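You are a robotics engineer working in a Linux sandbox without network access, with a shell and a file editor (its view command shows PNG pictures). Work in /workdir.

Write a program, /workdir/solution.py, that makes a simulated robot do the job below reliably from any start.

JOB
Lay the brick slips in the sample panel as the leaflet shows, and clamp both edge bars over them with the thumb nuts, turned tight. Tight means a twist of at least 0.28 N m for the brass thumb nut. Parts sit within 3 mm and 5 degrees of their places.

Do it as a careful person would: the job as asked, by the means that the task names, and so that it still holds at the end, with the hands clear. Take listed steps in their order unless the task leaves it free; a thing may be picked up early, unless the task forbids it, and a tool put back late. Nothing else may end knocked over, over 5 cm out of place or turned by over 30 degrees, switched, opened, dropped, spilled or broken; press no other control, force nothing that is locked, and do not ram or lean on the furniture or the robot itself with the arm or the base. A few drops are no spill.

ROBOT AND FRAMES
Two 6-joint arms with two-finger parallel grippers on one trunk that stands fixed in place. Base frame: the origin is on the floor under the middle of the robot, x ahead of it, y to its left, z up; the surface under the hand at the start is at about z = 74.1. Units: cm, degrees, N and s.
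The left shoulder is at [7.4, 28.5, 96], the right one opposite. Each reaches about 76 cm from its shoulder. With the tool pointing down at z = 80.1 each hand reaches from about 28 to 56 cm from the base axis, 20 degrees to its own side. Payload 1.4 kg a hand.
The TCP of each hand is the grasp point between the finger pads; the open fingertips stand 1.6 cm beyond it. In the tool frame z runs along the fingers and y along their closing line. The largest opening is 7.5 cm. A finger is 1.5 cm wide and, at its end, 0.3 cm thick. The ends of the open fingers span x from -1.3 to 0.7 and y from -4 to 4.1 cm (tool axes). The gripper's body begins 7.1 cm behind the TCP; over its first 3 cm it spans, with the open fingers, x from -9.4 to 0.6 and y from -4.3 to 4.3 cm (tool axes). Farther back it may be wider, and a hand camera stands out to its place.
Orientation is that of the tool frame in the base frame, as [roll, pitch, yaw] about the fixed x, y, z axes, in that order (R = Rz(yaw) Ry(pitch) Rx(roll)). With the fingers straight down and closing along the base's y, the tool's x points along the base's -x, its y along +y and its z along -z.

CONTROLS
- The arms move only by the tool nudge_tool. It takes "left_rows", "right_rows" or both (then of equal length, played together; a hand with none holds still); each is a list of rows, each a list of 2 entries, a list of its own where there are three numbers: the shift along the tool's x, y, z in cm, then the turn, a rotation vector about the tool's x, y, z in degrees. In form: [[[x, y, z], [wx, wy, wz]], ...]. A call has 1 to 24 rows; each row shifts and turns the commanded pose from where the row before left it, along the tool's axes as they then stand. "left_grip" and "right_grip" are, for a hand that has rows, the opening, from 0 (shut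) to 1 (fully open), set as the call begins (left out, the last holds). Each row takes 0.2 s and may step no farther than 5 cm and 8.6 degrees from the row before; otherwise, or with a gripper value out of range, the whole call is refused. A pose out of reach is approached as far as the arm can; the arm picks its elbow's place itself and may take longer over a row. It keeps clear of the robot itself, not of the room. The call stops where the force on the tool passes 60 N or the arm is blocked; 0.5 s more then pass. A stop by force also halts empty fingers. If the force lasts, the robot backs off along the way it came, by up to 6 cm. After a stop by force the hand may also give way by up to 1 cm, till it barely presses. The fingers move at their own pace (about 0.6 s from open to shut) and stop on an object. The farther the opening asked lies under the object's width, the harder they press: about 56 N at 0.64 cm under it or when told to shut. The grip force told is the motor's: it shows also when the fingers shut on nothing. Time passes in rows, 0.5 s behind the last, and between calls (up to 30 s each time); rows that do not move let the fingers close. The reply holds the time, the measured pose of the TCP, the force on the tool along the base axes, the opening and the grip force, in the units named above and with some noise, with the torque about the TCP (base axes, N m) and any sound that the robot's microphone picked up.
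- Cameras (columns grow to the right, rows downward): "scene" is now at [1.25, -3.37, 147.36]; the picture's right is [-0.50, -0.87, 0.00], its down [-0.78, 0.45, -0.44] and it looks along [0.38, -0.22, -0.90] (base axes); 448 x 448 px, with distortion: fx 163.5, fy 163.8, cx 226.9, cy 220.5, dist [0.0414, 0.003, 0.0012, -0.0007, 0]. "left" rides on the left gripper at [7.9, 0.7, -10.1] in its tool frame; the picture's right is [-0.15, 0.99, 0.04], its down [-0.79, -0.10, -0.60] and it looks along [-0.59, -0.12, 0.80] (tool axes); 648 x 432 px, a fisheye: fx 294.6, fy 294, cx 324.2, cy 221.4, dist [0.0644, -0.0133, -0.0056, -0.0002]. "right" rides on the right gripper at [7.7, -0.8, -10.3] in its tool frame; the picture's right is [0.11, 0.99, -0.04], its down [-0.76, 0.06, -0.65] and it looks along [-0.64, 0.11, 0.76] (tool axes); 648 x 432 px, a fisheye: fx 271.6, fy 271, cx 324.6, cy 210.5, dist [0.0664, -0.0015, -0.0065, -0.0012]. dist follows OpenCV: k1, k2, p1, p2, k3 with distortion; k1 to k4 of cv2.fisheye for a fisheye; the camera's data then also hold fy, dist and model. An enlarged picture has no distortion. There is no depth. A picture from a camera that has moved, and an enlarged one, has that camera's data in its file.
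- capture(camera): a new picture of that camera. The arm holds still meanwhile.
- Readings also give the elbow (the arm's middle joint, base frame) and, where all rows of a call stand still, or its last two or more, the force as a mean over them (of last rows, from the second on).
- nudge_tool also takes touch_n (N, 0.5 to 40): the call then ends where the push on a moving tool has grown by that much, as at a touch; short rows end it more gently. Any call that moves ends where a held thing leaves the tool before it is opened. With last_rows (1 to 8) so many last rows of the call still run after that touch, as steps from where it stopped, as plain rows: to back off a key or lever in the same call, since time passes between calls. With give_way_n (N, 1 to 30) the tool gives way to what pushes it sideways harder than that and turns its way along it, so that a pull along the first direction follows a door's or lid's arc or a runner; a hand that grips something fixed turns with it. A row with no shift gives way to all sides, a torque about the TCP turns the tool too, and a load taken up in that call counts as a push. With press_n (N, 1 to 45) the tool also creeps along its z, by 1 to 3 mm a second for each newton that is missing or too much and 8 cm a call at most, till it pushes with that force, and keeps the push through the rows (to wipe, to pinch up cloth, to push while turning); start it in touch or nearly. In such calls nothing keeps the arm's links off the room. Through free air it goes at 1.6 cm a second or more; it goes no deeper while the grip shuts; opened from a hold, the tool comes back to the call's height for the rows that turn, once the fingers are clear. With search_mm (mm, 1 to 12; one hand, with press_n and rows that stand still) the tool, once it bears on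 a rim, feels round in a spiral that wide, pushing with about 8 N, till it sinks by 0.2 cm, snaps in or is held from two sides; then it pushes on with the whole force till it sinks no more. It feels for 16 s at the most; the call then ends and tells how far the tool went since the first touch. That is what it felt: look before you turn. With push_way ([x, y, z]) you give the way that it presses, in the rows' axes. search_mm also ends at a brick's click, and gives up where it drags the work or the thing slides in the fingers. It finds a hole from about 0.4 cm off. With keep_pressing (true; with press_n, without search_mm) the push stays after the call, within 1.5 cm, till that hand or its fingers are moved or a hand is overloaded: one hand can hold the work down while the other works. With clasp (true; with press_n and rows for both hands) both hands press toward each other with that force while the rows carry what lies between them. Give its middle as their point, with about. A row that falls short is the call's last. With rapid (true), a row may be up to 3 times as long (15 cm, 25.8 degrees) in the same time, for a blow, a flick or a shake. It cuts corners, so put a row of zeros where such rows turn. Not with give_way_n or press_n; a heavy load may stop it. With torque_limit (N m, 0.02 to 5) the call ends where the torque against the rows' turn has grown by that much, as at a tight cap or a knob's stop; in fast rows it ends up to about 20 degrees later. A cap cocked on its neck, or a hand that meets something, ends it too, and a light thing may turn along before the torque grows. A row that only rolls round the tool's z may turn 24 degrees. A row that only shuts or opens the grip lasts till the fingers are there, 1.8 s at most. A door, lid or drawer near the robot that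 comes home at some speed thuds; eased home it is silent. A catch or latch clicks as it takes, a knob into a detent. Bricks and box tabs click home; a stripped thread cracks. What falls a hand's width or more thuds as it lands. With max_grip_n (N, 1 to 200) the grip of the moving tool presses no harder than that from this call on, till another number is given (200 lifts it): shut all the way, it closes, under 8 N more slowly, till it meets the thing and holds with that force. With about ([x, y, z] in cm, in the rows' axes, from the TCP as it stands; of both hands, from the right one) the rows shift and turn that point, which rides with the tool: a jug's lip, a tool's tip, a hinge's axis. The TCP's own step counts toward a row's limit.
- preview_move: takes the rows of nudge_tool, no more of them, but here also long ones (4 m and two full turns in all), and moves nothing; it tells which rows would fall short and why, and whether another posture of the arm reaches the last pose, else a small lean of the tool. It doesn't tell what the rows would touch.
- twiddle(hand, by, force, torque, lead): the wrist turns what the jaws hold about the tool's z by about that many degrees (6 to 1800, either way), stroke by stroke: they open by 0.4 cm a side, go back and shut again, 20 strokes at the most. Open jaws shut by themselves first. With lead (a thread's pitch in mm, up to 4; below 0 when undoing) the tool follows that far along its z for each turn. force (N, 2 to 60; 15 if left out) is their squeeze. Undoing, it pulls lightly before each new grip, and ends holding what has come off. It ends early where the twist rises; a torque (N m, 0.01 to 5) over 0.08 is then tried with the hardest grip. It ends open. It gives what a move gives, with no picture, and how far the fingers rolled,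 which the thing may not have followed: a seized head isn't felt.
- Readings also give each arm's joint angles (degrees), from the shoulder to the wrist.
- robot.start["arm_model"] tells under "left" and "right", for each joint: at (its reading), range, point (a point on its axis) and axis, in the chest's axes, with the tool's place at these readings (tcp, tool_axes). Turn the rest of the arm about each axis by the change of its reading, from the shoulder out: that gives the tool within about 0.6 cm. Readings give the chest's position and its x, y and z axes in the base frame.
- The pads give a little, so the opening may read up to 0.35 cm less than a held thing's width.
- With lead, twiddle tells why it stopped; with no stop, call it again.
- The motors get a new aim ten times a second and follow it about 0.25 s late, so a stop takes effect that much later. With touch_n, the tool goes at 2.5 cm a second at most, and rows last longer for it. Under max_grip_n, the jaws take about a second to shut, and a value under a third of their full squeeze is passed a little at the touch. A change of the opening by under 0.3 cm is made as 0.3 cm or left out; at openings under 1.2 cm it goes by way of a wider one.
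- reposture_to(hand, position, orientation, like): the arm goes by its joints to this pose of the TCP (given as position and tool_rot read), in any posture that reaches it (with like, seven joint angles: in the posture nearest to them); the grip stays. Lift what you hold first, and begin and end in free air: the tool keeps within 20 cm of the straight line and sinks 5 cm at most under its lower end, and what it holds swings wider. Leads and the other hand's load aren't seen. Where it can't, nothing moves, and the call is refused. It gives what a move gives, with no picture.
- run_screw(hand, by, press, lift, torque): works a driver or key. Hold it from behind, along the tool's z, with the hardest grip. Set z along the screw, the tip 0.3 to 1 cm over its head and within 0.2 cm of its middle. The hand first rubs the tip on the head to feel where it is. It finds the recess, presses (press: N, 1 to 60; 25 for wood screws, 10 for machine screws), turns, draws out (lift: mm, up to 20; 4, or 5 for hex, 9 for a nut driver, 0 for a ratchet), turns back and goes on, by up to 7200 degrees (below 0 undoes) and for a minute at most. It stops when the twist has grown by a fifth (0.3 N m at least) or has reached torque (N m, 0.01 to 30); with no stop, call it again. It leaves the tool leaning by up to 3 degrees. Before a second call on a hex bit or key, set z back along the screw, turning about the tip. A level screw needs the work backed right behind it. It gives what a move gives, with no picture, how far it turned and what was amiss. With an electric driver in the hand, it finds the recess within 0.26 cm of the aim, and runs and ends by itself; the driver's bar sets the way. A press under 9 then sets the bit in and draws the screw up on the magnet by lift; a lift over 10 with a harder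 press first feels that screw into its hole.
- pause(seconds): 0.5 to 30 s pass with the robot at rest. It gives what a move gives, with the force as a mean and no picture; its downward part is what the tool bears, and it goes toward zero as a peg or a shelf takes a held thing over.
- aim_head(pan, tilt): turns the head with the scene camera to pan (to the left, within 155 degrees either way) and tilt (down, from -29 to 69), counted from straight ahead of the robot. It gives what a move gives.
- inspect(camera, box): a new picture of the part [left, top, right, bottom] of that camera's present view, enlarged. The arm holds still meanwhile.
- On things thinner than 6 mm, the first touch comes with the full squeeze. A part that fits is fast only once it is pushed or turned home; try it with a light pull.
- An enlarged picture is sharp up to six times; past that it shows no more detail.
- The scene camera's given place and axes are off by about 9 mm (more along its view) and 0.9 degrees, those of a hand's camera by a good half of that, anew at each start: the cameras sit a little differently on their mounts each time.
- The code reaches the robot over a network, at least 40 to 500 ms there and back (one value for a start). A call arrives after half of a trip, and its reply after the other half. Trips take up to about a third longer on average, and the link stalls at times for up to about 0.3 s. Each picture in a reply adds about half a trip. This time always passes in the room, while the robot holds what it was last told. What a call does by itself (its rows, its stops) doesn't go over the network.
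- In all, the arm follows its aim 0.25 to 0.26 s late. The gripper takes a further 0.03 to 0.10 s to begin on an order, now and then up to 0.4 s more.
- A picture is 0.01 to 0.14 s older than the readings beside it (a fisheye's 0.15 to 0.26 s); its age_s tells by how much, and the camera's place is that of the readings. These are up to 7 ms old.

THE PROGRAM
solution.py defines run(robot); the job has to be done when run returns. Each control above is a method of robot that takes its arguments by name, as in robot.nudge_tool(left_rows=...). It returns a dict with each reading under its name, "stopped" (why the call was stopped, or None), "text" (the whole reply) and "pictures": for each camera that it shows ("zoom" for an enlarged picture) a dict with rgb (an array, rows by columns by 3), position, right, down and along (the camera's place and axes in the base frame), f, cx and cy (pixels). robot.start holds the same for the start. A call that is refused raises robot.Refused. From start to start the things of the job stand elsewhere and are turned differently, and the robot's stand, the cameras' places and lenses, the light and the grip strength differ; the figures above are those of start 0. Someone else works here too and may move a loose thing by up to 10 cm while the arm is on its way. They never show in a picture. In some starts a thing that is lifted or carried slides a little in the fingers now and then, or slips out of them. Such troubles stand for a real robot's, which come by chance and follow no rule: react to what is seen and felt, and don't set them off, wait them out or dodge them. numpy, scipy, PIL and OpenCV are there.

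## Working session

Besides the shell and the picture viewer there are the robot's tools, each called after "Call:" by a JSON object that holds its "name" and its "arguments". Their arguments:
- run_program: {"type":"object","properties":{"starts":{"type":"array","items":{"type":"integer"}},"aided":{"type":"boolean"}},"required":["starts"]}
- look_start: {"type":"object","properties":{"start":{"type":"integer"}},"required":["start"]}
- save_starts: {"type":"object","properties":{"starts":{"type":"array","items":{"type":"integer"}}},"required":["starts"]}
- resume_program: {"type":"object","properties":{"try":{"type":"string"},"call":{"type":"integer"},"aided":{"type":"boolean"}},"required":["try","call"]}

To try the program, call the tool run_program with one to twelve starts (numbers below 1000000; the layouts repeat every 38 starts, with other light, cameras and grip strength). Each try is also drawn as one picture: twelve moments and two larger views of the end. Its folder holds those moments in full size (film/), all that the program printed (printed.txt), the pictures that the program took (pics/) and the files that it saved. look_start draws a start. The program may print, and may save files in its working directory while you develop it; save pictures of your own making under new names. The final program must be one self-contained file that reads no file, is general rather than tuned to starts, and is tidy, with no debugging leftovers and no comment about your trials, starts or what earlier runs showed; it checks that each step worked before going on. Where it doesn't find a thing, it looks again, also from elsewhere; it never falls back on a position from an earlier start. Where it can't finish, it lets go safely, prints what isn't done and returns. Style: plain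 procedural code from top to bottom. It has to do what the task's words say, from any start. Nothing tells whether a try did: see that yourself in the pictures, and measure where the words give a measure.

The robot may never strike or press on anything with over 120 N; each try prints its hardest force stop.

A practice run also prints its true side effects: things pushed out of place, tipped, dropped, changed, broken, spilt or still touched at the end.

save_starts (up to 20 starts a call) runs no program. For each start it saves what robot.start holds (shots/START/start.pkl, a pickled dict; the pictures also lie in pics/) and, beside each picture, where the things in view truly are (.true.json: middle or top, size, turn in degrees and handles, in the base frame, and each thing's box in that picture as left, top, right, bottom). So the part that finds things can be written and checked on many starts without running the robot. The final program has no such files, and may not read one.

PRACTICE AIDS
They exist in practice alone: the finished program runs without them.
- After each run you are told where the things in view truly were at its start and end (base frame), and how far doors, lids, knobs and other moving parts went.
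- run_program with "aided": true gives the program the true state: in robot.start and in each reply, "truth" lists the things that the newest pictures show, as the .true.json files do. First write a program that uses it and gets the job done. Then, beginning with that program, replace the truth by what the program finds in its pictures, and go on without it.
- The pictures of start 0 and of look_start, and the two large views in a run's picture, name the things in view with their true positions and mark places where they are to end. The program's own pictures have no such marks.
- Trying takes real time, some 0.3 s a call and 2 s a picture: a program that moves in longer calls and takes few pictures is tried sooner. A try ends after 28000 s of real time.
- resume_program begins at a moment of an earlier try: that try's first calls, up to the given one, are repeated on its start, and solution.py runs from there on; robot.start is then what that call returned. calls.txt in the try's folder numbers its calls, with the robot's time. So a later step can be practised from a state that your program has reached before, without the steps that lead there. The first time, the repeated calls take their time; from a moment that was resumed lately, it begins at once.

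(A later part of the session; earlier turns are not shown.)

```bash
cd /workdir && cat src/d_plan.py
```

```text
# ---------------------------------------------------------------- free space

# Maps of the table have x along their rows and y along their columns.
MAP_CORNER, MAP_CELL, MAP_SHAPE = np.array([-10.0, -100.0]), 0.4, (280, 440)
# The robot's trunk above the table, and two corners of its plate, which overhangs the table.
TRUNK = np.array([(x, y, z) for x in (-10, 13.5) for y in (-40.5, 40.5) for z in (78, 92)])
TRUNK_PLATE = (-10, -45.4, 77.5), (17.1, 45.4, 85)
# The front, side and top of the zone that the controller keeps the arms out of, and its underside.
TRUNK_ZONE, TRUNK_ZONE_FLOOR = np.array([16.3, 44.6, 87.5]), 78
TRAVEL_HEIGHT = 8.5


def map_points():
    return MAP_CORNER + MAP_CELL * np.moveaxis(np.indices(MAP_SHAPE), 0, -1)


def map_value(grid, points):
    cell = np.clip(np.round((points[..., :2] - MAP_CORNER) / MAP_CELL).astype(int), 0, np.array(MAP_SHAPE) - 1)
    return grid[cell[..., 0], cell[..., 1]]


def map_patch(points):
    """The cells under a convex body."""
    cells = np.int32(np.round((points[:, :2] - MAP_CORNER) / MAP_CELL))[:, ::-1]
    return cv2.fillConvexPoly(np.zeros(MAP_SHAPE, np.uint8), cv2.convexHull(np.ascontiguousarray(cells)), 1) > 0


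def disc(radius):
    return cv2.getStructuringElement(cv2.MORPH_ELLIPSE, (2 * round(radius) + 1,) * 2)


def heights_of(bodies):
    return np.max([map_patch(body) * (body[:, 2].max() - table_height()) for body in bodies], 0)


def panel_heights(with_studs=False):
    studs = [("stud", pose(xyz(x, y) * world["scale"])) for x in (-STUD_X, STUD_X) for y in (-PIN_Y, 0, PIN_Y)]
    solids = panel_solids() + [("panel", np.eye(4))] + studs * with_studs
    return heights_of([apply(world["panel"] @ T, corners(kind)) for kind, T in solids])


def map_obstacles(without=None, level=0.0):
    """Maps the height of everything over the table, as it is and with a margin round it, and the
    distance to what is higher than the level."""
    loose = [apply(part["pose"], corners(part["kind"])) for part in world["parts"] if part is not without]
    shoulders = [shoulder(hand) + xyz((-4, 4, 4, -4), (-4, -4, 4, 4), 4) for hand in SIDE]
    heights = np.maximum(heights_of(loose + shoulders + [TRUNK]), world["clutter"])
    if "panel" in world:
        heights = np.maximum(heights, panel_heights(with_studs=True))
    world["heights"], world["heights with margin"] = heights, cv2.dilate(heights, disc(1.6 / MAP_CELL))
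    world["room"] = (cv2.distanceTransform(np.uint8(heights <= level), cv2.DIST_L2, 5) - 0.5) * MAP_CELL


def room_round(kind, T):
    """How far a part at each of these poses would be from the nearest other thing."""
    x, y, _ = corners(kind)[2]
    footprint = xyz(*np.meshgrid(np.linspace(-x, x, int(2 + 1.3 * x)), np.linspace(-y, y, int(2 + y)))).reshape(-1, 3)
    return map_value(world["room"], apply(T, footprint)).min(-1)


def finger_points(opening):
    outline = [(0.6, 0.3, 1.6), (-0.8, 0.3, 1.5), (-2.0, 0.2, -0.3), (0.7, 0.5, 0), (-3.9, 0.3, -3.4), (0.7, 2.0, -4.7)]
    return np.array([(x, way * (y + opening / 2), z) for way in (-1, 1) for x, y, z in outline])


def body_points(hand, T, joints, opening):
    """The outermost points of the camera (four), the gripper and the wrist's motors, for each hand pose."""
    gripper = [(x, way * y, z) for x in (-9.4, -4.4, 0.6) for way in (-1, 1) for y, z in ((opening / 2 + 2.55, -5), (4.3, -7.3))]
    gripper += [(1.5, 0, -4), (1.2, 0, -8), (2.5, 0, -19)]
    camera = [arms[hand]["mount"][:3, 3] + (x, y, z) for x, z in ((0.9, 0.7), (2.4, -1.2)) for y in (-1.2, 1.2)]
    motors = [(-11, y, z) for y, z in ((0, 3), (0, -3), (3, 0), (-3, 0))] + [(x, y, z) for x, z in ((-5, 0), (-4, -8), (4, -8), (4, 2)) for y in (-4, 4)]
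    wrist = pose(apply(T, [-WRIST_TO_TCP])[:, 0], xyz(z=-SIDE[hand] * joints[:, 0])) @ pose(turn=xyz(y=joints[:, 1:4].sum(1)))
    return np.concatenate([apply(T, camera + gripper), apply(wrist, motors)], 1)


def room_to_trunk(hand, joints, opening, sink):
    """How far the hand, as its joints read, stays out of the zone round the trunk."""
    T = link_poses(hand, joints)[-1]
    points = np.concatenate([body_points(hand, T, joints, opening), apply(T, finger_points(opening))], 1)
    beyond = xyz(points[..., 0], np.abs(points[..., 1]), points[..., 2] - sink) - TRUNK_ZONE
    beyond[:, :4] += 1
    return np.maximum(beyond.max(-1), TRUNK_ZONE_FLOOR - points[..., 2]).min(-1)


def strain(hand, T, opening=FULL_OPENING, sink=0.5):
    """How awkward each hand pose is: infinite where it is out of reach or would touch something.
    The arm may have to be commanded lower by sink."""
    joints, spare = readings_for(hand, T)
    read_and_true = np.array([joints, joints + joint_errors(arms[hand]["errors"], joints)])
    leeway = np.minimum(read_and_true - JOINT_RANGE[:, 0], JOINT_RANGE[:, 1] - read_and_true).min((0, -1))
    fine = (spare > 0.25) & (leeway > 2)
    cost = np.full(spare.shape, np.inf)
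    T, joints, spare, leeway = T[fine], joints[fine], spare[fine], leeway[fine]
    fingers, body = apply(T, finger_points(opening)), body_points(hand, T, joints, opening)
    finger_room = (fingers[..., 2] - map_value(world["heights"], fingers)).min(-1) - table_height()
    body_room = (body[..., 2] - map_value(world["heights with margin"], body)).min(-1) - table_height()
    near, trunk_room = T[:, 0, 3] < 36, np.full(len(T), 9.0)
    trunk_room[near] = room_to_trunk(hand, joints[near], opening, sink)
    awkward = (4 * np.exp(-spare) + 3 * np.exp(-leeway / 6) + np.maximum(spare - 30, 0) / 4
               + 6 * np.exp(-np.abs(body_room) / 1.2) + 7 * np.exp(-np.abs(trunk_room)))
    for barred in arms[hand]["barred"]:
        unlike = (((T - barred) / [0.35, 0.35, 0.35, 6]) ** 2).sum((1, 2))
        awkward = np.where(unlike < 0.4, np.inf, np.maximum(awkward, 15 * np.exp(-unlike)))
    cost[fine] = np.where((finger_room > -0.25) & (body_room > 0.8) & (trunk_room > 0.3), awkward, np.inf)
    return cost


def tip_pose(place, yaw=0, tilt=0, roll=0):
    """The hand with its fingertips at a place, pointing ahead along yaw by tilt from straight down."""
    return pose(place, xyz(z=yaw)) @ pose(turn=-xyz(y=tilt)) @ pose(turn=xyz(z=roll)) @ DOWN @ pose(-FINGERTIP)


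def to_polar(hand, T):
    """A hand pose as seen from the shoulder: bearing, radius, height and turn from straight down."""
    tip = apply(T, FINGERTIP) - shoulder(hand)
    bearing = np.degrees(np.arctan2(tip[1], tip[0]))
    return np.r_[bearing, length(tip[:2]), tip[2], turn_of(pose(turn=(0, 0, -bearing)) @ T @ DOWN)]


def from_polar(hand, polar):
    swing = pose(shoulder(hand), xyz(z=polar[..., 0]))
    return swing @ pose(xyz(polar[..., 1], 0, polar[..., 2]), polar[..., 3:]) @ DOWN @ pose(-FINGERTIP)


def tip_height(T):
    return (T @ np.r_[FINGERTIP, 1])[..., 2] - table_height()


def in_reach(hand, T):
    """A hand pose in free air, drawn toward the shoulder where the arm would run out of stretch."""
    short = np.maximum(np.clip(0.2 * (tip_height(T) - 3), 0, 1.2) - readings_for(hand, T)[1], 0)
    toward = (shoulder(hand) - T[..., :3, 3]) * [1, 1, 0]
    return pose(toward * (short / length(toward))[..., None]) @ T


def lifted(hand, T):
    """A hand pose raised to the height for travel."""
    return in_reach(hand, raised(T, np.maximum(TRAVEL_HEIGHT - tip_height(T), 0)))


def sweep(hand, stops):
    """Closely spaced hand poses through stops given in polar form."""
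    legs = []
    for start, end in zip(stops, stops[1:]):
        count = int(1 + length((end - start) / [3.5, 3, 2, 7, 7, 7]))
        legs.append(start + (end - start) * np.arange(1, count + 1)[:, None] / count)
    return from_polar(hand, np.vstack(legs))


def route(hand, start, goal, opening):
    """A free way from one hand pose to another: up, round the shoulder, and down."""
    first, last = to_polar(hand, lifted(hand, start)), to_polar(hand, lifted(hand, goal))
    detours = [[]]
    for rise in (0, 6):
        for radius in (48, 40, 32, 25):
            for upright in (1, 0):
                detours.append([np.r_[end[0], radius, max(first[2], last[2]) + rise, end[3:] * upright] for end in (first, last)])
    costs = []
    for detour in detours:
        strains = strain(hand, sweep(hand, [first] + detour + [last]), opening)
        tight_start = np.isfinite(strains).argmax()
        costs.append(100 * tight_start + (strains[tight_start:] + 1).sum())
    if min(costs) > 1000:
        raise Trouble("there is no free way for the arm")
    return sweep(hand, [to_polar(hand, start), first] + detours[np.argmin(costs)] + [last, to_polar(hand, goal)])


# ---------------------------------------------------------------- choosing grips

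# How far the fingertips go below a part's top, and where along it they may hold it. A long slip
# is held toward the end nearer the hand's camera, so that this end stays in view.
GRIP_DEPTH = {"yellow slip": 0.9, "red slip": 0.9, "half slip": 0.8, "edge bar": 0.87, "thumb nut": 1.15}
GRIP_PLACES = {"yellow slip": (3.2, 4.5), "red slip": (3.2, 4.5), "half slip": (0.5, -1.5, 2.5),
               "edge bar": (0.5, -1.5, 2.5), "thumb nut": (0,)}
# Tilted farther than this, the shut fingers touch with their slippery backs instead of their pads.
PAD_TILT = 43


def variety(count):
    """Chance costs, which make a step go another way after it has failed."""
    return world["chance"].uniform(0, min(world["failures"], 3), count)


def grips_for(kind):
    """Hand poses in a part's frame, and how poor a grip each is."""
    turns, tilts = (0, 180), (-20, -10, 0, 10, 18, 25, 31, 36)
    if kind == "thumb nut":
        turns, tilts = np.arange(0, 360, 15), tilts + (40, 44, 47, 50, 52, 54)
    turn, tilt, place = (a.ravel() for a in np.meshgrid(turns, tilts, GRIP_PLACES[kind]))
    tip = xyz(-place, 0, SIZE[kind][2] - GRIP_DEPTH[kind]) * world["scale"] + xyz(z=0.5 * np.abs(np.sin(np.radians(tilt))))
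    return pose(turn=xyz(z=turn)) @ tip_pose(tip, 0, tilt), (tilt / 20) ** 2 + 0.5 * np.abs(place - GRIP_PLACES[kind][0])


def same_looks(kind):
    """The turns that leave a part as it was."""
    return pose(turn=xyz(z=np.arange(0, 360, 15 if kind == "thumb nut" else 180)))


def opening_for(kind):
    return min(size_of(kind)[1] + 1.5, FULL_OPENING)


def berth_for(kind):
    """The width that has to be free for the open fingers. After a failed step they are given more."""
    return opening_for(kind) + 0.5 * (world["failures"] % 4)


def grip_strain(hand, T, opening, sink=0.5):
    """The strain of going down to hand poses from the height for travel."""
    cost = strain(hand, T, opening, sink)
    cost[cost < np.inf] += 0.5 * strain(hand, lifted(hand, T[cost < np.inf]), opening)
    return cost


def seat_strain(hand, kind, seats, grips):
    """For each grip: the least strain of seating the part with it, and the seat and pose for that."""
    choices = [(seat, seat_pose(seat) @ turn) for seat in seats for turn in same_looks(kind)]
    hands = raised(world["panel"] @ np.array([T for _, T in choices])[:, None] @ grips, 1.0)
    costs = grip_strain(hand, hands, size_of(kind)[1])
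    if kind == "thumb nut":
        for swing in (-25, 25):
            costs += strain(hand, hands @ pose(turn=(0, 0, swing)), size_of(kind)[1])
        # A nut is turned with the hand upright, or leaning a little where the arm is at full stretch.
        costs += np.where(slant(grips) < 11, NUT_LEAN_COST(slant(grips)), np.inf)
    # Each arm takes the seats on its own side first.
    costs += np.array([[-0.15 * SIDE[hand] * (world["panel"][:3, :3] @ T[:3, 3])[1]] for _, T in choices])
    return costs.min(0), [choices[i] for i in costs.argmin(0)]


def free_spots(kind, turn_step=30):
    """Poses on the bare table where a part can be put down for a new grip."""
    x, y, turn = (a.ravel() for a in np.meshgrid(np.arange(20, 62, 3), np.arange(-66, 45, 3), np.arange(0, 360, turn_step)))
    spots = pose(xyz(x, y, table_height()), xyz(z=turn))
    return spots[(room_round(kind, spots) > 1.8) & map_value(world["table"], apply(spots, corners(kind))).all(1)]


def righting_grips(tip):
    """Hand poses round a nut that lies tipped over, in its frame, and how poor a grip each is.
    Only those straight across its head are good."""
    turns = (0, 180) if tip == 180 else np.add.outer((0, 90, 180, 270), (-20, 0, 20))
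    turn, tilt = (a.ravel() for a in np.meshgrid(turns, (-30, 0, 25, 45)))
    hands = tip_pose(apply(stance(tip), xyz(z=NUT_HEAD * world["scale"])), turn, tilt) @ pose((0, 0, 0.55))
    too_low = 0.2 - apply(hands, finger_points(0))[..., 2].min(1)
    return inv(stance(tip)) @ raised(hands, np.maximum(too_low, 0)), 9 * (turn % 180 != 0)


def plan_righting(part):
    """The next move for a nut on its rim or upside down. It is taken with the hand tilted one way
    and put down with the hand tilted the other way, or first put where a hand can do that."""
    kind, tip, opening = part["kind"], tipping(part["pose"]), opening_for(part["kind"])
    (grips, poor), turns, spots = righting_grips(tip), same_looks(kind)[:1 if tip == 90 else None], free_spots(kind)
    there = {(hand, by): grip_strain(hand, spots[:, None] @ stance(tip - by) @ grips, opening) + poor for hand in SIDE for by in (0, 75)}
    onward = np.min([(there[hand, 0] + there[hand, 75].min(0)).min(1) for hand in SIDE], 0) + 6
    remote = 0.05 * length(spots[:, :3, 3] - part["pose"][:3, 3]) + 6 / room_round(kind, spots) + variety(len(spots))
    plans = []
    for (hand, by), put in there.items():
        take = grip_strain(hand, part["pose"] @ turns[:, None] @ grips, opening) + variety(len(grips))
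        total = take.min(0) + put + remote[:, None] + (poor if by else onward[:, None])
        spot, best = np.unravel_index(total.argmin(), total.shape)
        turn = turns[take[:, best].argmin()]
        plans.append((total[spot, best], hand, turn @ grips[best], None, spots[spot] @ stance(tip - by) @ inv(turn)))
    return min(plans, key=lambda plan: plan[0])


def plan_move(part, out_of=None):
    """The best next move for a part, straight to a seat or to a spot from which it can be seated:
    (cost, hand, grip, seat or None, pose there). With out_of, a middle and a radius, it only leaves that circle."""
    kind = part["kind"]
    map_obstacles(part)
    if tipping(part["pose"]):
        return plan_righting(part)
    grips, poor = grips_for(kind)
    take, put, plans = {}, {}, []
    for hand in SIDE:
        take[hand] = poor + grip_strain(hand, part["pose"] @ grips, berth_for(kind)) + variety(len(grips)) + variety(1)
        put[hand], where = seat_strain(hand, kind, open_seats(kind), grips)
        best = np.argmin(take[hand] + put[hand] + poor)
        plans.append(((take[hand] + put[hand] + poor)[best], hand, grips[best], *where[best]))
    spots = free_spots(kind, 360 if kind == "thumb nut" else 30)
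    if out_of:
        plans, spots = [(np.inf, None, None, None, None)], spots[length(spots[:, :3, 3] - out_of[0]) > out_of[1]]
    if min(plan[0] for plan in plans) > 6 and len(spots) and np.isfinite(list(take.values())).any():
        there = {hand: grip_strain(hand, spots[:, None] @ grips, opening_for(kind)) for hand in SIDE}
        onward = np.min([(there[hand] + 2 * poor + put[hand]).min(1) for hand in SIDE], 0)
        by_second_spot = [(there[hand] + poor + (there[hand] + onward[:, None]).min(0)).min(1) + 6 for hand in SIDE]
        onward = np.min([onward] + by_second_spot, 0) + 0.03 * length(spots[:, :3, 3] - part["pose"][:3, 3])
        for hand in SIDE:
            total = take[hand] + there[hand] + onward[:, None] + 6
            spot, best = np.unravel_index(total.argmin(), total.shape)
            plans.append((total[spot, best], hand, grips[best], None, spots[spot]))
    return min(plans, key=lambda plan: plan[0])


def best_press(hand, part, shift):
    """The least strain of drawing a part along, and the hand's pose in the part's frame for that.
    The fingertips press ahead of the middle, so that the part trails straight."""
    size, way = size_of(part["kind"]), shift @ part["pose"][:3, :3]
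    foremost = way * ((size[:2] / 2 - 1.2) / (np.abs(way[:2]) + 1e-9)).min()
    bearing = to_polar(hand, tip_pose(part["pose"][:3, 3]))[0]
    ahead, yaw, tilt, roll = (a.ravel() for a in np.meshgrid((0.25, 1), (bearing, 0), (-30, -15, 0, 15, 30, PAD_TILT, 50, 58, 64), np.arange(-105, 106, 15)))
    presses = tip_pose(apply(part["pose"], ahead[:, None] * foremost + xyz(z=size[2])), yaw, tilt, roll)
    cost = sum(grip_strain(hand, pose(share * shift) @ presses, 0, 3) for share in (0, 0.5, 1)) / 3
    cost += ahead + (tilt / 40) ** 2 + 5 * (tilt > PAD_TILT) + (roll / 120) ** 2 + variety(len(cost))
    return cost.min(), inv(part["pose"]) @ presses[cost.argmin()]


def plan_slide(part):
    """The first stroke of sliding a part, under the shut fingers, to where it can be gripped:
    (cost, hand, the hand's pose in the part's frame, shift)."""
    kind, start = part["kind"], part["pose"]
    map_obstacles(part, is_perched(part) * (start[2, 3] - table_height() + 0.5))

    def strokes(step, lengths):
        angle, far = np.meshgrid(np.radians(np.arange(0, 360, step)), lengths)
        return xyz(far * np.cos(angle), far * np.sin(angle)).reshape(-1, 3)

    def tightness(before, shifts):
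        way = pose(before[:, None] + shifts[:, None] * np.linspace(0.1, 1, 10)[:, None]) @ start
        room = room_round(kind, way)
        free = (room.min(1) > min(0.5, room_round(kind, start) - 0.1)) & (room[:, -1] > 0.5)
        end = way[:, -1, :3, 3]
        on_table = (end[:, 0] > min(start[0, 3] - 0.1, 22)) | map_value(world["table"], end - (2, 0, 0))
        return np.where(free & on_table, length(shifts) * (0.15 + 0.5 * np.exp(-room).mean(1)), np.inf)

    first, second = strokes(6, (1.5, 3, 5, 8, 11, 15, 19, 23, 28)), strokes(45, (0, 3, 6, 10))[7:]
    cost = tightness(0 * first, first)
    first, cost = np.repeat(first[cost < np.inf], len(second), 0), np.repeat(cost[cost < np.inf], len(second))
    second = np.resize(second, first.shape)
    cost = cost + tightness(first, second) + 0.7 * second.any(1) + variety(len(cost))
    first, second, cost = first[cost < np.inf], second[cost < np.inf], cost[cost < np.inf]
    ends, index = np.unique(np.round((first + second) / [1, 2, 1]) * [1, 2, 1], axis=0, return_inverse=True)
    grips, poor = grips_for(kind)
    there = (pose(ends) @ start)[:, None] @ grips[poor < 2]
    cost += np.min([(grip_strain(hand, there, berth_for(kind) + 1) + poor[poor < 2]).min(1) for hand in SIDE], 0)[index]

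    plans = [(np.inf, None, None, None)]
    for _ in range(30):
        if not np.isfinite(cost).any():
            break
        best = cost.argmin()
        shift = first[best] * min(1, 12 / length(first[best]))
        for hand in SIDE:
            effort, press = best_press(hand, part, shift)
            plans.append((effort + cost[best], hand, press, shift))
        cost[length(first - first[best]) < 0.1 * length(first[best])] = np.inf
    return min(plans, key=lambda plan: plan[0])
```

```bash
cd /workdir && cat src/g_main.py src/f_skills.py
```

```text
# ---------------------------------------------------------------- the job

TRIES = 8
HEAD_AIMS = [(0, 60), (-20, 60), (20, 60), (0, 50), (0, 69), (-40, 60), (40, 60), (-20, 45)]
# Where the hand cameras search, ahead of the robot and beside the panel's middle. The strip
# along the trunk, which the head camera can't see, comes first.
SEARCH_PLACES = [(19, -12), (19, 12), (19, -38), (19, 38)] + [(x, y) for x in (40, 62) for y in (-38, -12, 12, 38)]


def park_all(robot, but=None):
    for hand in SIDE:
        if hand != but:
            park(robot, hand)


def search(robot, place):
    """Looks for parts round a place on the table with a hand's camera."""
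    yaw, back = (a.ravel() for a in np.meshgrid(np.arange(-120, 121, 15), (7, 12, 17)))
    views = tip_pose(place + (0, 0, 17), yaw) @ pose(xyz(back))
    views, back = (a[apply(views, [arms["left"]["mount"][:3, 3]])[:, 0, 0] > 17] for a in (views, back))
    costs = {hand: strain(hand, views) + 0.2 * back + variety(len(views)) for hand in SIDE}
    hand = min(SIDE, key=lambda hand: costs[hand].min())
    if costs[hand].min() < np.inf:
        park_all(robot, but=hand)
        travel(robot, hand, views[costs[hand].argmin()], FULL_OPENING)
        view = plan_view([look(robot, hand)])
        rows, columns = np.indices(view["usable"].shape)
        view["usable"][np.hypot(columns - view["cx"], rows - view["cy"]) > 1.4 * view["f"]] = 0
        hide_print(view)
        if world["nuts' turn"]:
            blot(view, np.vstack([apply(world["panel"] @ T, corners(kind, 0.5)) for kind, T in panel_solids()]), 0)
        note_parts(view, candidates(view, 0.1))


def look_over(robot):
    """Surveys the table, and searches with the hands for what is missing then."""
    map_obstacles()
    park_all(robot)
    survey(robot)
    for x, y in SEARCH_PLACES:
        if world["gauged"] and any(map(is_missing, KINDS)):
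            map_obstacles()
            with suppress(Trouble):
                search(robot, xyz(x, y + world["panel"][1, 3], table_height()))


def face_panel(robot):
    map_obstacles()
    park_all(robot)
    pan, tilt = HEAD_AIMS[world["failures"]]
    robot.aim_head(pan=pan, tilt=tilt)
    find_panel(robot)


def calibrate(robot, hand):
    show_panel(robot, hand)
    solve_errors(hand)


def gauge(robot):
    """Measures the kit's scale by shutting the fingers on the slip that is easiest to reach."""
    choices = [(np.inf, None, None, None)]
    for part in world["parts"]:
        if part["kind"].endswith("slip"):
            map_obstacles(part)
            grips, poor = grips_for(part["kind"])
            for hand in SIDE:
                cost = poor + grip_strain(hand, part["pose"] @ grips, FULL_OPENING) + variety(len(grips)) + variety(1)
                choices.append((cost.min() + (part["kind"] == "half slip"), hand, part, grips[cost.argmin()]))
    cost, hand, part, grip = min(choices, key=lambda choice: choice[0])
    if cost == np.inf:
        raise Trouble("no slip can be reached")
    map_obstacles(part)
    approach(robot, hand, part, grip)
    grasp(robot, hand, part, grip)
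    width = arms[hand]["opening"] + PAD_GIVE
    open_and_leave(robot, hand, width + 1)
    park(robot, hand)
    set_scale(width / SIZE[part["kind"]][1])
    for hand in SIDE:
        solve_errors(hand)
    world.update(parts=[], gauged=True)


def best_plan(planner, parts):
    return min((planner(part) + (part,) for part in parts), key=lambda plan: plan[0])


def plan_room(blocked):
    """The move of a neighbour that does most to free a part that can't be reached."""
    plans, parts, middle = [(np.inf,) * 6], world["parts"], blocked["pose"][:3, 3]
    for radius in (30, 45):
        for other in parts:
            distance = length(other["pose"][:3, 3] - middle)
            cost, *rest = plan_move(other, (middle, radius)) if 0 < distance < radius - 2 else [np.inf]
            if cost < np.inf:
                world["parts"] = [dict(part, pose=rest[-1]) if part is other else part for part in parts]
                plans.append((cost + distance / 5 + min(plan_move(blocked)[0], plan_slide(blocked)[0], 60), *rest, other))
                world["parts"] = parts
    return min(plans, key=lambda plan: plan[0])


def advance(robot, kind):
    """Makes the best next move toward seating a part of this kind: takes it if it can be gripped,
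    or slides it to where it can, or else makes room round it. A nut may tip over when it is slid,
    so that is the last resort."""
    parts = loose_parts(kind)
    cost, hand, grip, seat, target, part = best_plan(plan_move, parts)
    if cost == np.inf:
        cost, hand, press, shift, part = best_plan(plan_slide, parts)
        if cost < np.inf and (kind != "thumb nut" or world["failures"] > 1):
            map_obstacles(part)
            park_all(robot, but=hand)
            slide(robot, hand, part, press, shift)
            return
        cost, hand, grip, seat, target, part, _ = best_plan(plan_room, parts)
    if cost == np.inf:
        for part in parts:
            forget(part)
        raise Trouble(f"no {kind} can be reached")
    map_obstacles(part)
    park_all(robot, but=hand)
    if not approach(robot, hand, part, grip):
        return
    pick_up(robot, hand, part, grip)
    if seat is None:
        set_down(robot, hand, target)
    elif kind == "thumb nut":
        screw_on(robot, hand, seat, slant(grip))
    else:
        seat_load(robot, hand, seat, target)


def return_to(robot, part, seat):
    """Finishes a part that was left or dropped at its seat."""
    map_obstacles(part)
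    grips, poor = grips_for(part["kind"])
    plans = []
    for hand in SIDE:
        cost, where = seat_strain(hand, part["kind"], [seat], grips)
        cost = cost + poor + variety(len(grips))
        plans.append((cost.min(), hand, where[cost.argmin()][1], grips[cost.argmin()]))
    _, hand, target, grip = min(plans, key=lambda plan: plan[0])
    park_all(robot, but=hand)
    finish_in_place(robot, hand, seat, target, grip)
    forget(part)


def seat_one(robot, kind):
    """Brings one more part of this kind into a seat."""
    seats = open_seats(kind)
    for _ in range(10):
        at_seat = [(part, seat) for part in loose_parts(kind) for seat in seats for turn in same_looks(kind)
                   if is_within(gap(part["pose"], world["panel"] @ seat_pose(seat) @ turn), 0.8, 3, 8)]
        if at_seat and (world["failures"] < 3 or kind == "thumb nut"):
            return_to(robot, *at_seat[0])
        elif loose_parts(kind):
            advance(robot, kind)
        else:
            raise Trouble(f"no loose {kind} is in sight")
        if open_seats(kind) != seats:
            return
    raise Trouble(f"the {kind} gets no nearer to its place")


def free_hand(robot, hand):
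    """After a failed step: takes the hand up and away from the trunk, and puts down what it still
    holds. A part that has left the fingers is noted under them, for the next survey to check."""
    arm = arms[hand]
    if arm["load"] and arm["opening"] < 0.5:
        kind = arm["load"]["kind"]
        if kind != "thumb nut":
            add_part({"kind": kind, "pose": at_rest(kind, ground_under(hand_pose(hand) @ arm["load"]["pose"]))})
        arm["load"] = None
    map_obstacles()
    if hand_pose(hand)[2, 3] < TRUNK_ZONE[2]:
        move(robot, hand, lifted(hand, hand_pose(hand)))
        move(robot, hand, lifted(hand, pose(xyz(np.clip(26 - hand_pose(hand)[0, 3], 0, 5))) @ hand_pose(hand)))
    if arm["load"]:
        kind, grip = arm["load"]["kind"], inv(arm["load"]["pose"])
        spots = free_spots(kind) @ arm["load"]["stance"]
        cost = grip_strain(hand, spots @ grip, opening_for(kind)) + 0.05 * length(spots[:, :3, 3] - hand_pose(hand)[:3, 3])
        if not np.isfinite(cost).any():
            raise Trouble(f"there is no room to put the {kind} down")
        set_down(robot, hand, spots[np.argmin(cost + variety(len(cost)))])


def insist(robot, step, *arguments):
    """Does a step. Where it fails, the hands are freed, the table is looked over and it is tried again."""
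    for world["failures"] in range(TRIES):
        try:
            if world["failures"] and "panel" in world:
                for hand in SIDE:
                    free_hand(robot, hand)
                look_over(robot)
            step(robot, *arguments)
            return
        except (Trouble, robot.Refused) as trouble:
            print(f"A step failed: {trouble}.")
    raise Trouble(f"the step failed {TRIES} times")


def run(robot):
    for hand in SIDE:
        arms[hand] = {"push": np.zeros(3), "drag": np.zeros(6), "errors": np.zeros(len(ERROR_SPREAD)), "barred": [], "load": None}
        note(hand, robot.start)
        arms[hand].update(aim=arms[hand]["read"], mount=inv(arms[hand]["read"]) @ prepared(robot.start["pictures"][hand])["camera"])
    world.clear()
    world.update({"scale": 1.0, "table height": ROUGH_TABLE_HEIGHT, "head error": np.eye(4), "parts": [], "seated": {},
                  "gauged": False, "nuts' turn": False, "clutter": np.zeros(MAP_SHAPE), "table": map_points()[..., 0] > 25,
                  "chance": np.random.default_rng(0)})
    try:
        insist(robot, face_panel)
        insist(robot, look_over)
        for hand in SIDE:
            insist(robot, calibrate, hand)
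        insist(robot, gauge)
        for _ in range(2 * len(SEATS)):
            insist(robot, look_over)
            unfinished = [kind for kind in KINDS if open_seats(kind)]
            if not unfinished:
                break
            insist(robot, seat_one, unfinished[0])
    except Trouble as trouble:
        print(f"Giving up: {trouble}.")
        for hand in SIDE:
            with suppress(Trouble, robot.Refused):
                free_hand(robot, hand)
                park(robot, hand)
    undone = [f"{len(open_seats(kind))} x {kind}" for kind in KINDS if open_seats(kind)]
    print("Not done: " + ", ".join(undone) if undone else "The panel is laid and both thumb nuts are tight.")


# ---------------------------------------------------------------- handling parts

FOUND = 0.42


def fit_panel(picture, hand, guess):
    """The panel's pose as this arm sees it. Glare may hide most of its edges: then it is enough
    that a wider search ends at the same pose."""
    near = apply(inv(guess), hand_pose(hand)[:3, 3])
    first, score = fit(picture, guess, panel_edges, (0.2, 0.2, 0.2, 0.4, 0.4, 0.5), near)
    if score > 0.3:
        return first
    panel, score = fit(picture, guess, panel_edges, (0.7, 0.7, 0.2, 0.4, 0.4, 1), near)
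    if score < (0.2 if is_within(gap(first, panel), 0.1, 0.1, 0.3) else 0.33):
        raise Trouble("the panel is not where it was")
    return panel


def sight_part(robot, hand, part, shift, turn, other_guesses=()):
    """Brings a loose part's pose up to date from the hand's camera. On the panel it may lie aslant."""
    kind, picture, tilt = part["kind"], look(robot, hand), 0.4
    if is_perched(part) and kind != "thumb nut":
        tilt, other_guesses = 4, [at_rest(kind, ground_under(part["pose"]), balance) for balance in ((2, 0), (-2, 0), (0, 1.2), (0, -1.2))]
    spread = np.array([shift, shift, 0.15 + 0.2 * shift, tilt, tilt, turn])
    fits = []
    for widening in (1, 1.6, 2.5, 0.5):
        fits += [fit_part(picture, kind, guess, widening * spread) for guess in (part["pose"], *other_guesses)]
        T, score = max(fits, key=lambda found: found[1])
        if score > 0.6:
            break
    part["pose"] = T
    if score < FOUND or is_seated(part):
        forget(part)
        raise Trouble(f"the {kind} is not where it was")


def check_grip(hand, kind):
    """A nut on its rim may also be held by its faces."""
    widths = size_of(kind)[1:3 if kind == "thumb nut" else 2]
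    if np.abs(arms[hand]["opening"] + 0.12 - widths).min() > 0.45:
        raise Trouble(f"the {kind} is not in the fingers")


def sight_load(robot, hand, high_up=False):
    """Measures how the part sits in the fingers. The smallest change that explains the picture
    is taken, the more so close to the panel: a turn between the pads first, then a slide. Gives
    the picture, with the part masked."""
    load, picture = arms[hand]["load"], look(robot, hand)
    kind, pads = load["kind"], apply(inv(load["pose"]), FINGERTIP - (0, 0, 0.4))
    check_grip(hand, kind)
    changes = [((0.006, 0.003, 0.003, 0.05, 2, 0.05), 0), ((0.25, 0.05, 0.18, 0.4, 3, 0.3), 0.005 if high_up else 0.06),
               ((1.2, 0.1, 0.5, 1.5, 8, 0.5), 0.08)]
    if kind == "thumb nut":
        changes[1:] = [((0.2, 0.2, 0.05, 0.5, 0.5, 0), 0.04)]
    best, seen = 0.25, hand_pose(hand) @ load["pose"]
    foot_shows = seen[2, 3] > table_height() + 2 * world["scale"]
    for spread, margin in changes:
        T, score = fit_part(picture, kind, hand_pose(hand) @ load["pose"], spread, pads, foot_shows)
        if score > best + margin:
            best, seen = score, T
        if best > max(load["score"] - 0.12, 0.52) and (margin or not high_up):
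            break
    if best < 0.3 and kind != "thumb nut":
        raise Trouble(f"the {kind} sits badly in the fingers")
    load.update(pose=inv(hand_pose(hand)) @ seen, score=max(load["score"], best))
    blot(picture, apply(seen, corners(kind)), 4)
    return picture


def approach(robot, hand, part, grip):
    """Brings the open hand just over a loose part, by sight. Tells whether the grip still suits:
    the part may lie out of reach after all, and a nut on its rim, or upside down, which looks
    like upright from straight above."""
    expected, stances = part["pose"], []
    if part["kind"] == "thumb nut":
        on_rim = pose(turn=xyz(z=np.arange(0, 360, 20))) @ stance(90)
        stances = ground_under(expected) @ ([*on_rim, stance(180)] + [stance(0)] * (tipping(expected) == 90))

    def suits():
        return length(gap(expected, part["pose"])[3:]) < 15 and readings_for(hand, part["pose"] @ grip)[1] > 0.2

    travel(robot, hand, raised(expected @ grip, 6), opening_for(part["kind"]))
    sight_part(robot, hand, part, 0.8, 3, stances)
    if suits():
        move(robot, hand, raised(part["pose"] @ grip, 2.2))
        sight_part(robot, hand, part, 0.25, 1)
    return suits()


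def grasp(robot, hand, part, grip):
    """Goes down round the part below the hand and shuts the fingers on it."""
    kind, goal = part["kind"], part["pose"] @ grip
    settle(robot, hand, raised(goal, 2.2), 0.25, 1.2, 1.5)
    move(robot, hand, goal, touch_n=25)
    for across in (0.6, 0.2 if kind == "thumb nut" else 0.35):
        too_low = max(gap(hand_pose(hand), goal)[2], 0)
        settle(robot, hand, raised(goal, -too_low - 0.15), across, 0.32, 2, 5)
    if not is_within(gap(hand_pose(hand), raised(goal, -0.3)), 0.6, 0.65, 3):
        raise Trouble(f"the fingers do not get round the {kind}")
    set_opening(robot, hand, 0)
    check_grip(hand, kind)


def pick_up(robot, hand, part, grip):
    grasp(robot, hand, part, grip)
    held = inv(hand_pose(hand)) @ part["pose"]
    held[1, 3] = 0
    arms[hand]["load"] = {"kind": part["kind"], "pose": held, "score": 0, "stance": stance(tipping(part["pose"]))}
    forget(part)
    move(robot, hand, raised(hand_pose(hand), 4))
    sight_load(robot, hand, high_up=True)


def open_and_leave(robot, hand, width):
    """Takes the strain off the arm, opens just enough to let go, and rises."""
    send(robot, hand, [arms[hand]["read"]] * 5, width + 0.45)
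    arms[hand]["load"] = None
    move(robot, hand, raised(hand_pose(hand), 5.5))


def line_up(robot, hand, panel, target, across):
    """Brings the held part to a pose in free air, given in the panel's frame, by sight. Gives
    the panel's pose as last seen."""
    load = arms[hand]["load"]
    move(robot, hand, panel @ target @ inv(load["pose"]))
    for _ in range(4):
        panel = fit_panel(sight_load(robot, hand), hand, panel)
        miss = gap(hand_pose(hand) @ load["pose"], panel @ target)
        if is_within(miss, across, 0.4, 3) and abs(miss[5]) * size_of(load["kind"])[0] < 100 * across:
            break
        settle(robot, hand, panel @ target @ inv(load["pose"]), 0.8 * across, 0.33, 0.6, 4)
    return panel


def carry_over(robot, hand, target):
    """Brings the held part well above a pose in the panel's frame. Gives the panel's pose as seen."""
    load = arms[hand]["load"]
    travel(robot, hand, world["panel"] @ raised(target, 3.8) @ inv(load["pose"]))
    panel = fit_panel(sight_load(robot, hand, high_up=True), hand, world["panel"])
    settle(robot, hand, panel @ raised(target, 3.8) @ inv(load["pose"]), 0.25, 0.9, 1)
    return panel


def sight_seated(robot, hand, kind, panel, target, doubt):
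    """Looks at a part just let go. Gives the panel's pose, the part's pose on it, and whether
    resting on the pocket's rim explains the picture better, by doubt, than lying flat. The dark
    gap round a flat slip may make it look wider, as if it lay higher."""
    picture = look(robot, hand)
    around = dict(picture, usable=picture["usable"].copy())
    blot(around, apply(panel @ target, corners(kind, 0.3)), 2)
    panel = fit_panel(around, hand, panel)
    stances = [(np.eye(4), 0), (pose(xyz(z=0.35)), 0)]
    for out in [(1, 0, 0), (-1, 0, 0), (0, 1, 0), (0, -1, 0)] * (kind != "edge bar"):
        slope = np.degrees(0.74 / abs(size_of(kind) @ out))
        stances.append((pose(0.42 * np.array(out) + (0, 0, 0.37), slope * np.cross(out, (0, 0, 1))), doubt))
    fits = [fit_part(picture, kind, panel @ target @ stance, (0.1, 0.1, 0.02, 0.1, 0.1, 0.6), loose=False) for stance, _ in stances]
    best = np.argmax([score - handicap for (_, score), (_, handicap) in zip(fits, stances)])
    if fits[best][1] < 0.3:
        raise Trouble(f"the {kind} is not seen in its place")
    perched = best > 1
    return panel, inv(panel) @ fits[best if perched else 0][0], perched


def bed_in(robot, hand, seat, panel, target, grip):
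    """Rubs a slip to and fro under the fingertips, which takes it off its pocket's rim, and checks
    that a slip or bar lies flat in its seat."""
    kind, T, way = SEATS[seat][0], target, (panel @ target)[:3, 0]
    touch = raised(grip, size_of(kind)[2] - apply(grip, FINGERTIP)[2])
    for doubt in (0.12, 0.18, 0.25):
        if kind != "edge bar":
            set_opening(robot, hand, 0)
            draw(robot, hand, panel @ T @ touch, [far * way / length(way) for far in (0.8, -1.6)])
        panel, T, perched = sight_seated(robot, hand, kind, panel, target, doubt)
        if not perched:
            world["seated"][seat] = T
            return
        way = gap(panel @ T, panel @ target)[:3] * [1, 1, 0]
    raise Trouble(f"the {kind} rests on the rim of its pocket")


def seat_load(robot, hand, seat, target):
    """Lowers the held slip or bar into its seat and lets go. Where it doesn't go in, the aim is
    moved a little, first along its length, which the camera measures worst."""
    load = arms[hand]["load"]
    kind, panel = load["kind"], carry_over(robot, hand, target)
    mouth, across = (2.35, 0.1) if kind == "edge bar" else (1.3, 0.14)
    for aside in ((0, 0), (0, 0), (0.25, 0), (-0.25, 0), (0, 0.2), (0, -0.2), (0.5, 0), (-0.5, 0)):
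        aim = target @ pose(xyz(*aside))
        panel = line_up(robot, hand, panel, raised(aim, mouth), across)
        # With a deep grip the fingertips come down on the ribs before the slip reaches the floor.
        tips = apply(inv(load["pose"]), finger_points(0))[:, 2].min()
        rest = 0 if kind == "edge bar" else max(0.75 * world["scale"] - tips, 0)
        for above in [*np.linspace(mouth, rest - 0.1, round(2 * mouth) + 1)[1:], rest - 0.1]:
            goal = panel @ raised(aim, above) @ inv(load["pose"])
            if not move(robot, hand, goal, touch_n=25) or gap(goal, hand_pose(hand))[2] > 0.7:
                break
        panel = fit_panel(sight_load(robot, hand), hand, panel)
        miss = apply(inv(panel @ target) @ hand_pose(hand) @ load["pose"], corners(kind)[:4]) - corners(kind)[:4]
        if miss[:, 2].max() < rest + 0.35 and np.abs(miss[:, :2].mean(0)).max() < 0.35 + length(aside):
            break
    else:
        move(robot, hand, raised(hand_pose(hand), 4))
        raise Trouble(f"the {kind} does not go into its place")
    open_and_leave(robot, hand, size_of(kind)[1])
    bed_in(robot, hand, seat, panel, target, inv(load["pose"]))


def set_down(robot, hand, spot):
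    """Puts the held part on a free spot of the table."""
    load = arms[hand]["load"]
    travel(robot, hand, raised(spot, 4) @ inv(load["pose"]))
    check_grip(hand, load["kind"])
    with suppress(Trouble):
        sight_load(robot, hand)
    move(robot, hand, raised(spot, 1.5) @ inv(load["pose"]))
    move(robot, hand, raised(spot, -0.3) @ inv(load["pose"]), touch_n=25)
    world["parts"].append({"kind": load["kind"], "pose": ground_under(spot) @ stance(tipping(spot))})
    open_and_leave(robot, hand, size_of(load["kind"])[1] + 1)


def draw(robot, hand, touch, shifts, force=7):
    """Presses the shut fingers down at a pose, draws them along and rises. Gives how far they went."""
    arm, ramp = arms[hand], 1 + force // 2
    move(robot, hand, raised(touch, 1.2))
    move(robot, hand, raised(touch, -0.2), touch_n=25)
    going = send(robot, hand, [arm["aim"]] * ramp, push=xyz(z=-force))
    for shift in shifts:
        aims = [pose(share * shift) @ arm["aim"] for share in np.linspace(0, 1, int(5 + length(shift) / 0.7))]
        going = going and send(robot, hand, aims, push=force * (0.6 * shift / length(shift) - xyz(z=1)))
    send(robot, hand, [arm["aim"]] * ramp)
    gone = apply(hand_pose(hand) - touch, FINGERTIP) * [1, 1, 0]
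    move(robot, hand, raised(hand_pose(hand), 5.5))
    return gone


def slide(robot, hand, part, press, shift):
    """Draws a part over the table under the shut fingers, if it lies as expected. Where they might
    slip off it, they go only a little way."""
    expected = part["pose"]
    travel(robot, hand, raised(expected @ press, 5), 0)
    sight_part(robot, hand, part, 0.8, 3)
    before = part["pose"]
    if length(gap(expected, before)[3:]) > 15:
        return
    force = 7 if slant(before @ press) < 35 else 14 + 2 * world["failures"]
    if slant(before @ press) > PAD_TILT + 3:
        shift = shift * 1.5 / length(shift)
    drawn = dict(part, pose=pose(draw(robot, hand, before @ press, [shift], force)) @ before)
    sight_part(robot, hand, drawn, 1.0, 8)
    part["pose"] = drawn["pose"]
    if length(gap(before, part["pose"])[:2]) < 0.3 * length(shift):
        raise Trouble(f"the {part['kind']} does not slide")


# ---------------------------------------------------------------- the thumb nuts

# The twist that counts as tight and the twist aimed at, in N m beyond that of a nut running free.
TIGHT, TWIST_AIM = 0.3, 0.4
# The least and the most turning that brings a nut down on its bar.
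NUT_RUN = (1100, 2900)


def turning_grip(tilt):
    return tip_pose((-0.25, 0, 0.65), 0, tilt)


def round_nut(hand, nut, turns):
    """The hand's poses round a nut at these angles."""
    return nut @ pose(turn=xyz(z=turns)) @ inv(arms[hand]["load"]["pose"])


def widest_stroke(hand, nut, grip):
    """The longest run of angles, clockwise, through which the hand turns easily round a nut.
    Where it begins, the hand also has to get well above the stud."""
    turns = np.arange(360, -180, -6)
    low, high = (strain(hand, raised(nut, above) @ pose(turn=xyz(z=turns)) @ grip, opening_for("thumb nut")) for above in (0.4, 3))
    windows = [slice(first, first + count) for first in range(60) for count in (25, 21, 17, 13, 9, 5)]
    costs = [low[window].max() + min(high[window.start], 9) + 150 / len(low[window]) for window in windows]
    return turns[windows[np.argmin(costs)]]


def swing(robot, hand, nut, turns, opening, **options):
    aims = link_poses(hand, readings_for(hand, round_nut(hand, nut, turns))[0])[-1]
    return send(robot, hand, aims, opening, **options)


def start_nut(robot, hand, seat, turns):
    """Sets the held nut on its stud and turns it until a light pull does not lift it off. Gives
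    the pose of its seat as this arm sees it."""
    arm, target = arms[hand], seat_pose(seat) @ pose(turn=(0, 0, turns[0]))
    panel = carry_over(robot, hand, target)
    for aside in [(0, 0)] * 3 + [(0.25, 0), (-0.25, 0), (0, 0.25), (0, -0.25)]:
        panel = line_up(robot, hand, panel, pose((*aside, 1.6)) @ target, 0.12)
        nut = panel @ pose(xyz(*aside)) @ seat_pose(seat)
        for above in (1.1, 0.8, 0.55, 0.3):
            move(robot, hand, round_nut(hand, raised(nut, above), turns[0]), touch_n=25)
            height = gap(nut, hand_pose(hand) @ arm["load"]["pose"])[2]
            if above + 0.3 < height < 1.25:
                break
        swing(robot, hand, raised(nut, height), turns, 0, push=xyz(z=-2.5), torque_limit=0.4)
        pressed = hand_pose(hand) @ arm["load"]["pose"]
        send(robot, hand, [raised(arm["read"], 0.6)] * 8, push=xyz(z=6.5))
        rise = gap(pressed, hand_pose(hand) @ arm["load"]["pose"])[2]
        send(robot, hand, [arm["read"]] * 4)
        if rise < 0.6 and length(gap(nut, pressed)[:2]) < 0.85:
            return panel @ seat_pose(seat)
        swing(robot, hand, raised(nut, 2.2), np.r_[[turns[-1]] * 3, turns[::-1]], 0)
    raise Trouble("the thumb nut does not take the thread")


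def fresh_grip(robot, hand, nut, turns):
    """Opens round a nut, turns back to the start of the stroke, shuts again and takes up the play."""
    now = turns[length(gap(hand_pose(hand), round_nut(hand, nut, turns))[:, 3:]).argmin()]
    easing = np.sin(np.linspace(0, np.pi / 2, int(5 + (turns[0] - now) / 14))) ** 2
    set_opening(robot, hand, opening_for("thumb nut"))
    swing(robot, hand, nut, now + (turns[0] - now) * easing, opening_for("thumb nut"), rapid=True)
    settle(robot, hand, round_nut(hand, nut, turns[0]), 0.4, 0.45, 3, 3)
    swing(robot, hand, nut, turns[0] - np.r_[0, 0, 0, 0, 3], 0)
    check_grip(hand, "thumb nut")


def tighten(robot, hand, nut, turns, running):
    """Turns a nut on in small steps until the twist is reached. Pads that slip on its rim bite
    again a little farther on. Tells whether it is tight."""
    fresh_grip(robot, hand, nut, turns)
    twists = [0, 0]
    for turn in np.arange(turns[0] - 5, max(turns[-1], turns[0] - 60), -2.5):
        swing(robot, hand, nut, [turn], 0)
        twists.append(arms[hand]["twist"] - running)
        steady = np.convolve(twists, np.ones(3) / 3, "valid")
        runs_free = len(steady) > 4 and steady.max() < 0.1
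        if steady[-1] > TWIST_AIM or runs_free:
            break
    return steady.max() > TIGHT


def run_down(robot, hand, seat, nut, tilt, turns, turned):
    """Runs a nut, already turned so far, down its stud stroke by stroke and turns it tight."""
    arm, running = arms[hand], []
    arm["load"] = {"kind": "thumb nut", "pose": inv(turning_grip(tilt))}
    part = {"kind": "thumb nut", "pose": world["panel"] @ seat_pose(seat)}
    world["parts"].append(part)
    try:
        for turned in range(turned, NUT_RUN[1], np.ptp(turns)):
            fresh_grip(robot, hand, nut, turns)
            if turned < NUT_RUN[0]:
                free = swing(robot, hand, nut, turns[2::2], 0, torque_limit=0.35, rapid=True)
            else:
                free = swing(robot, hand, nut, turns[1:], 0, torque_limit=0.22)
            if free and arm["twist"] < np.median(running + [arm["twist"]]) + 0.12:
                running.append(arm["twist"])
            elif tighten(robot, hand, nut, turns, np.median(running or [0.1])):
                forget(part)
                world["seated"][seat] = seat_pose(seat)
                return
        raise Trouble("the thumb nut does not come tight")
    finally:
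        open_and_leave(robot, hand, opening_for("thumb nut"))


def screw_on(robot, hand, seat, tilt):
    """Screws the nut, held with the hand tilted so far, onto its stud."""
    load = arms[hand]["load"]
    load["pose"][:3, :3] = inv(turning_grip(tilt))[:3, :3]
    turns = widest_stroke(hand, world["panel"] @ seat_pose(seat), inv(load["pose"]))
    run_down(robot, hand, seat, start_nut(robot, hand, seat, turns), tilt, turns, np.ptp(turns))


def finish_in_place(robot, hand, seat, target, grip):
    """Goes back to a part that lies at its seat, and beds it in or turns it tight."""
    kind, tilt = SEATS[seat][0], slant(grip)
    if kind == "thumb nut":
        turns = widest_stroke(hand, world["panel"] @ seat_pose(seat), turning_grip(tilt))
        target, grip = seat_pose(seat), pose(turn=(0, 0, turns[0])) @ turning_grip(tilt)
    travel(robot, hand, raised(world["panel"] @ target @ grip, 5.5), opening_for(kind))
    panel = fit_panel(look(robot, hand), hand, world["panel"])
    if kind == "thumb nut":
        for above in (3, 0.3):
            settle(robot, hand, raised(panel @ target @ grip, above), 0.3, 0.5, 2)
        run_down(robot, hand, seat, panel @ target, tilt, turns, NUT_RUN[0])
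    else:
        bed_in(robot, hand, seat, panel, target, grip)
```

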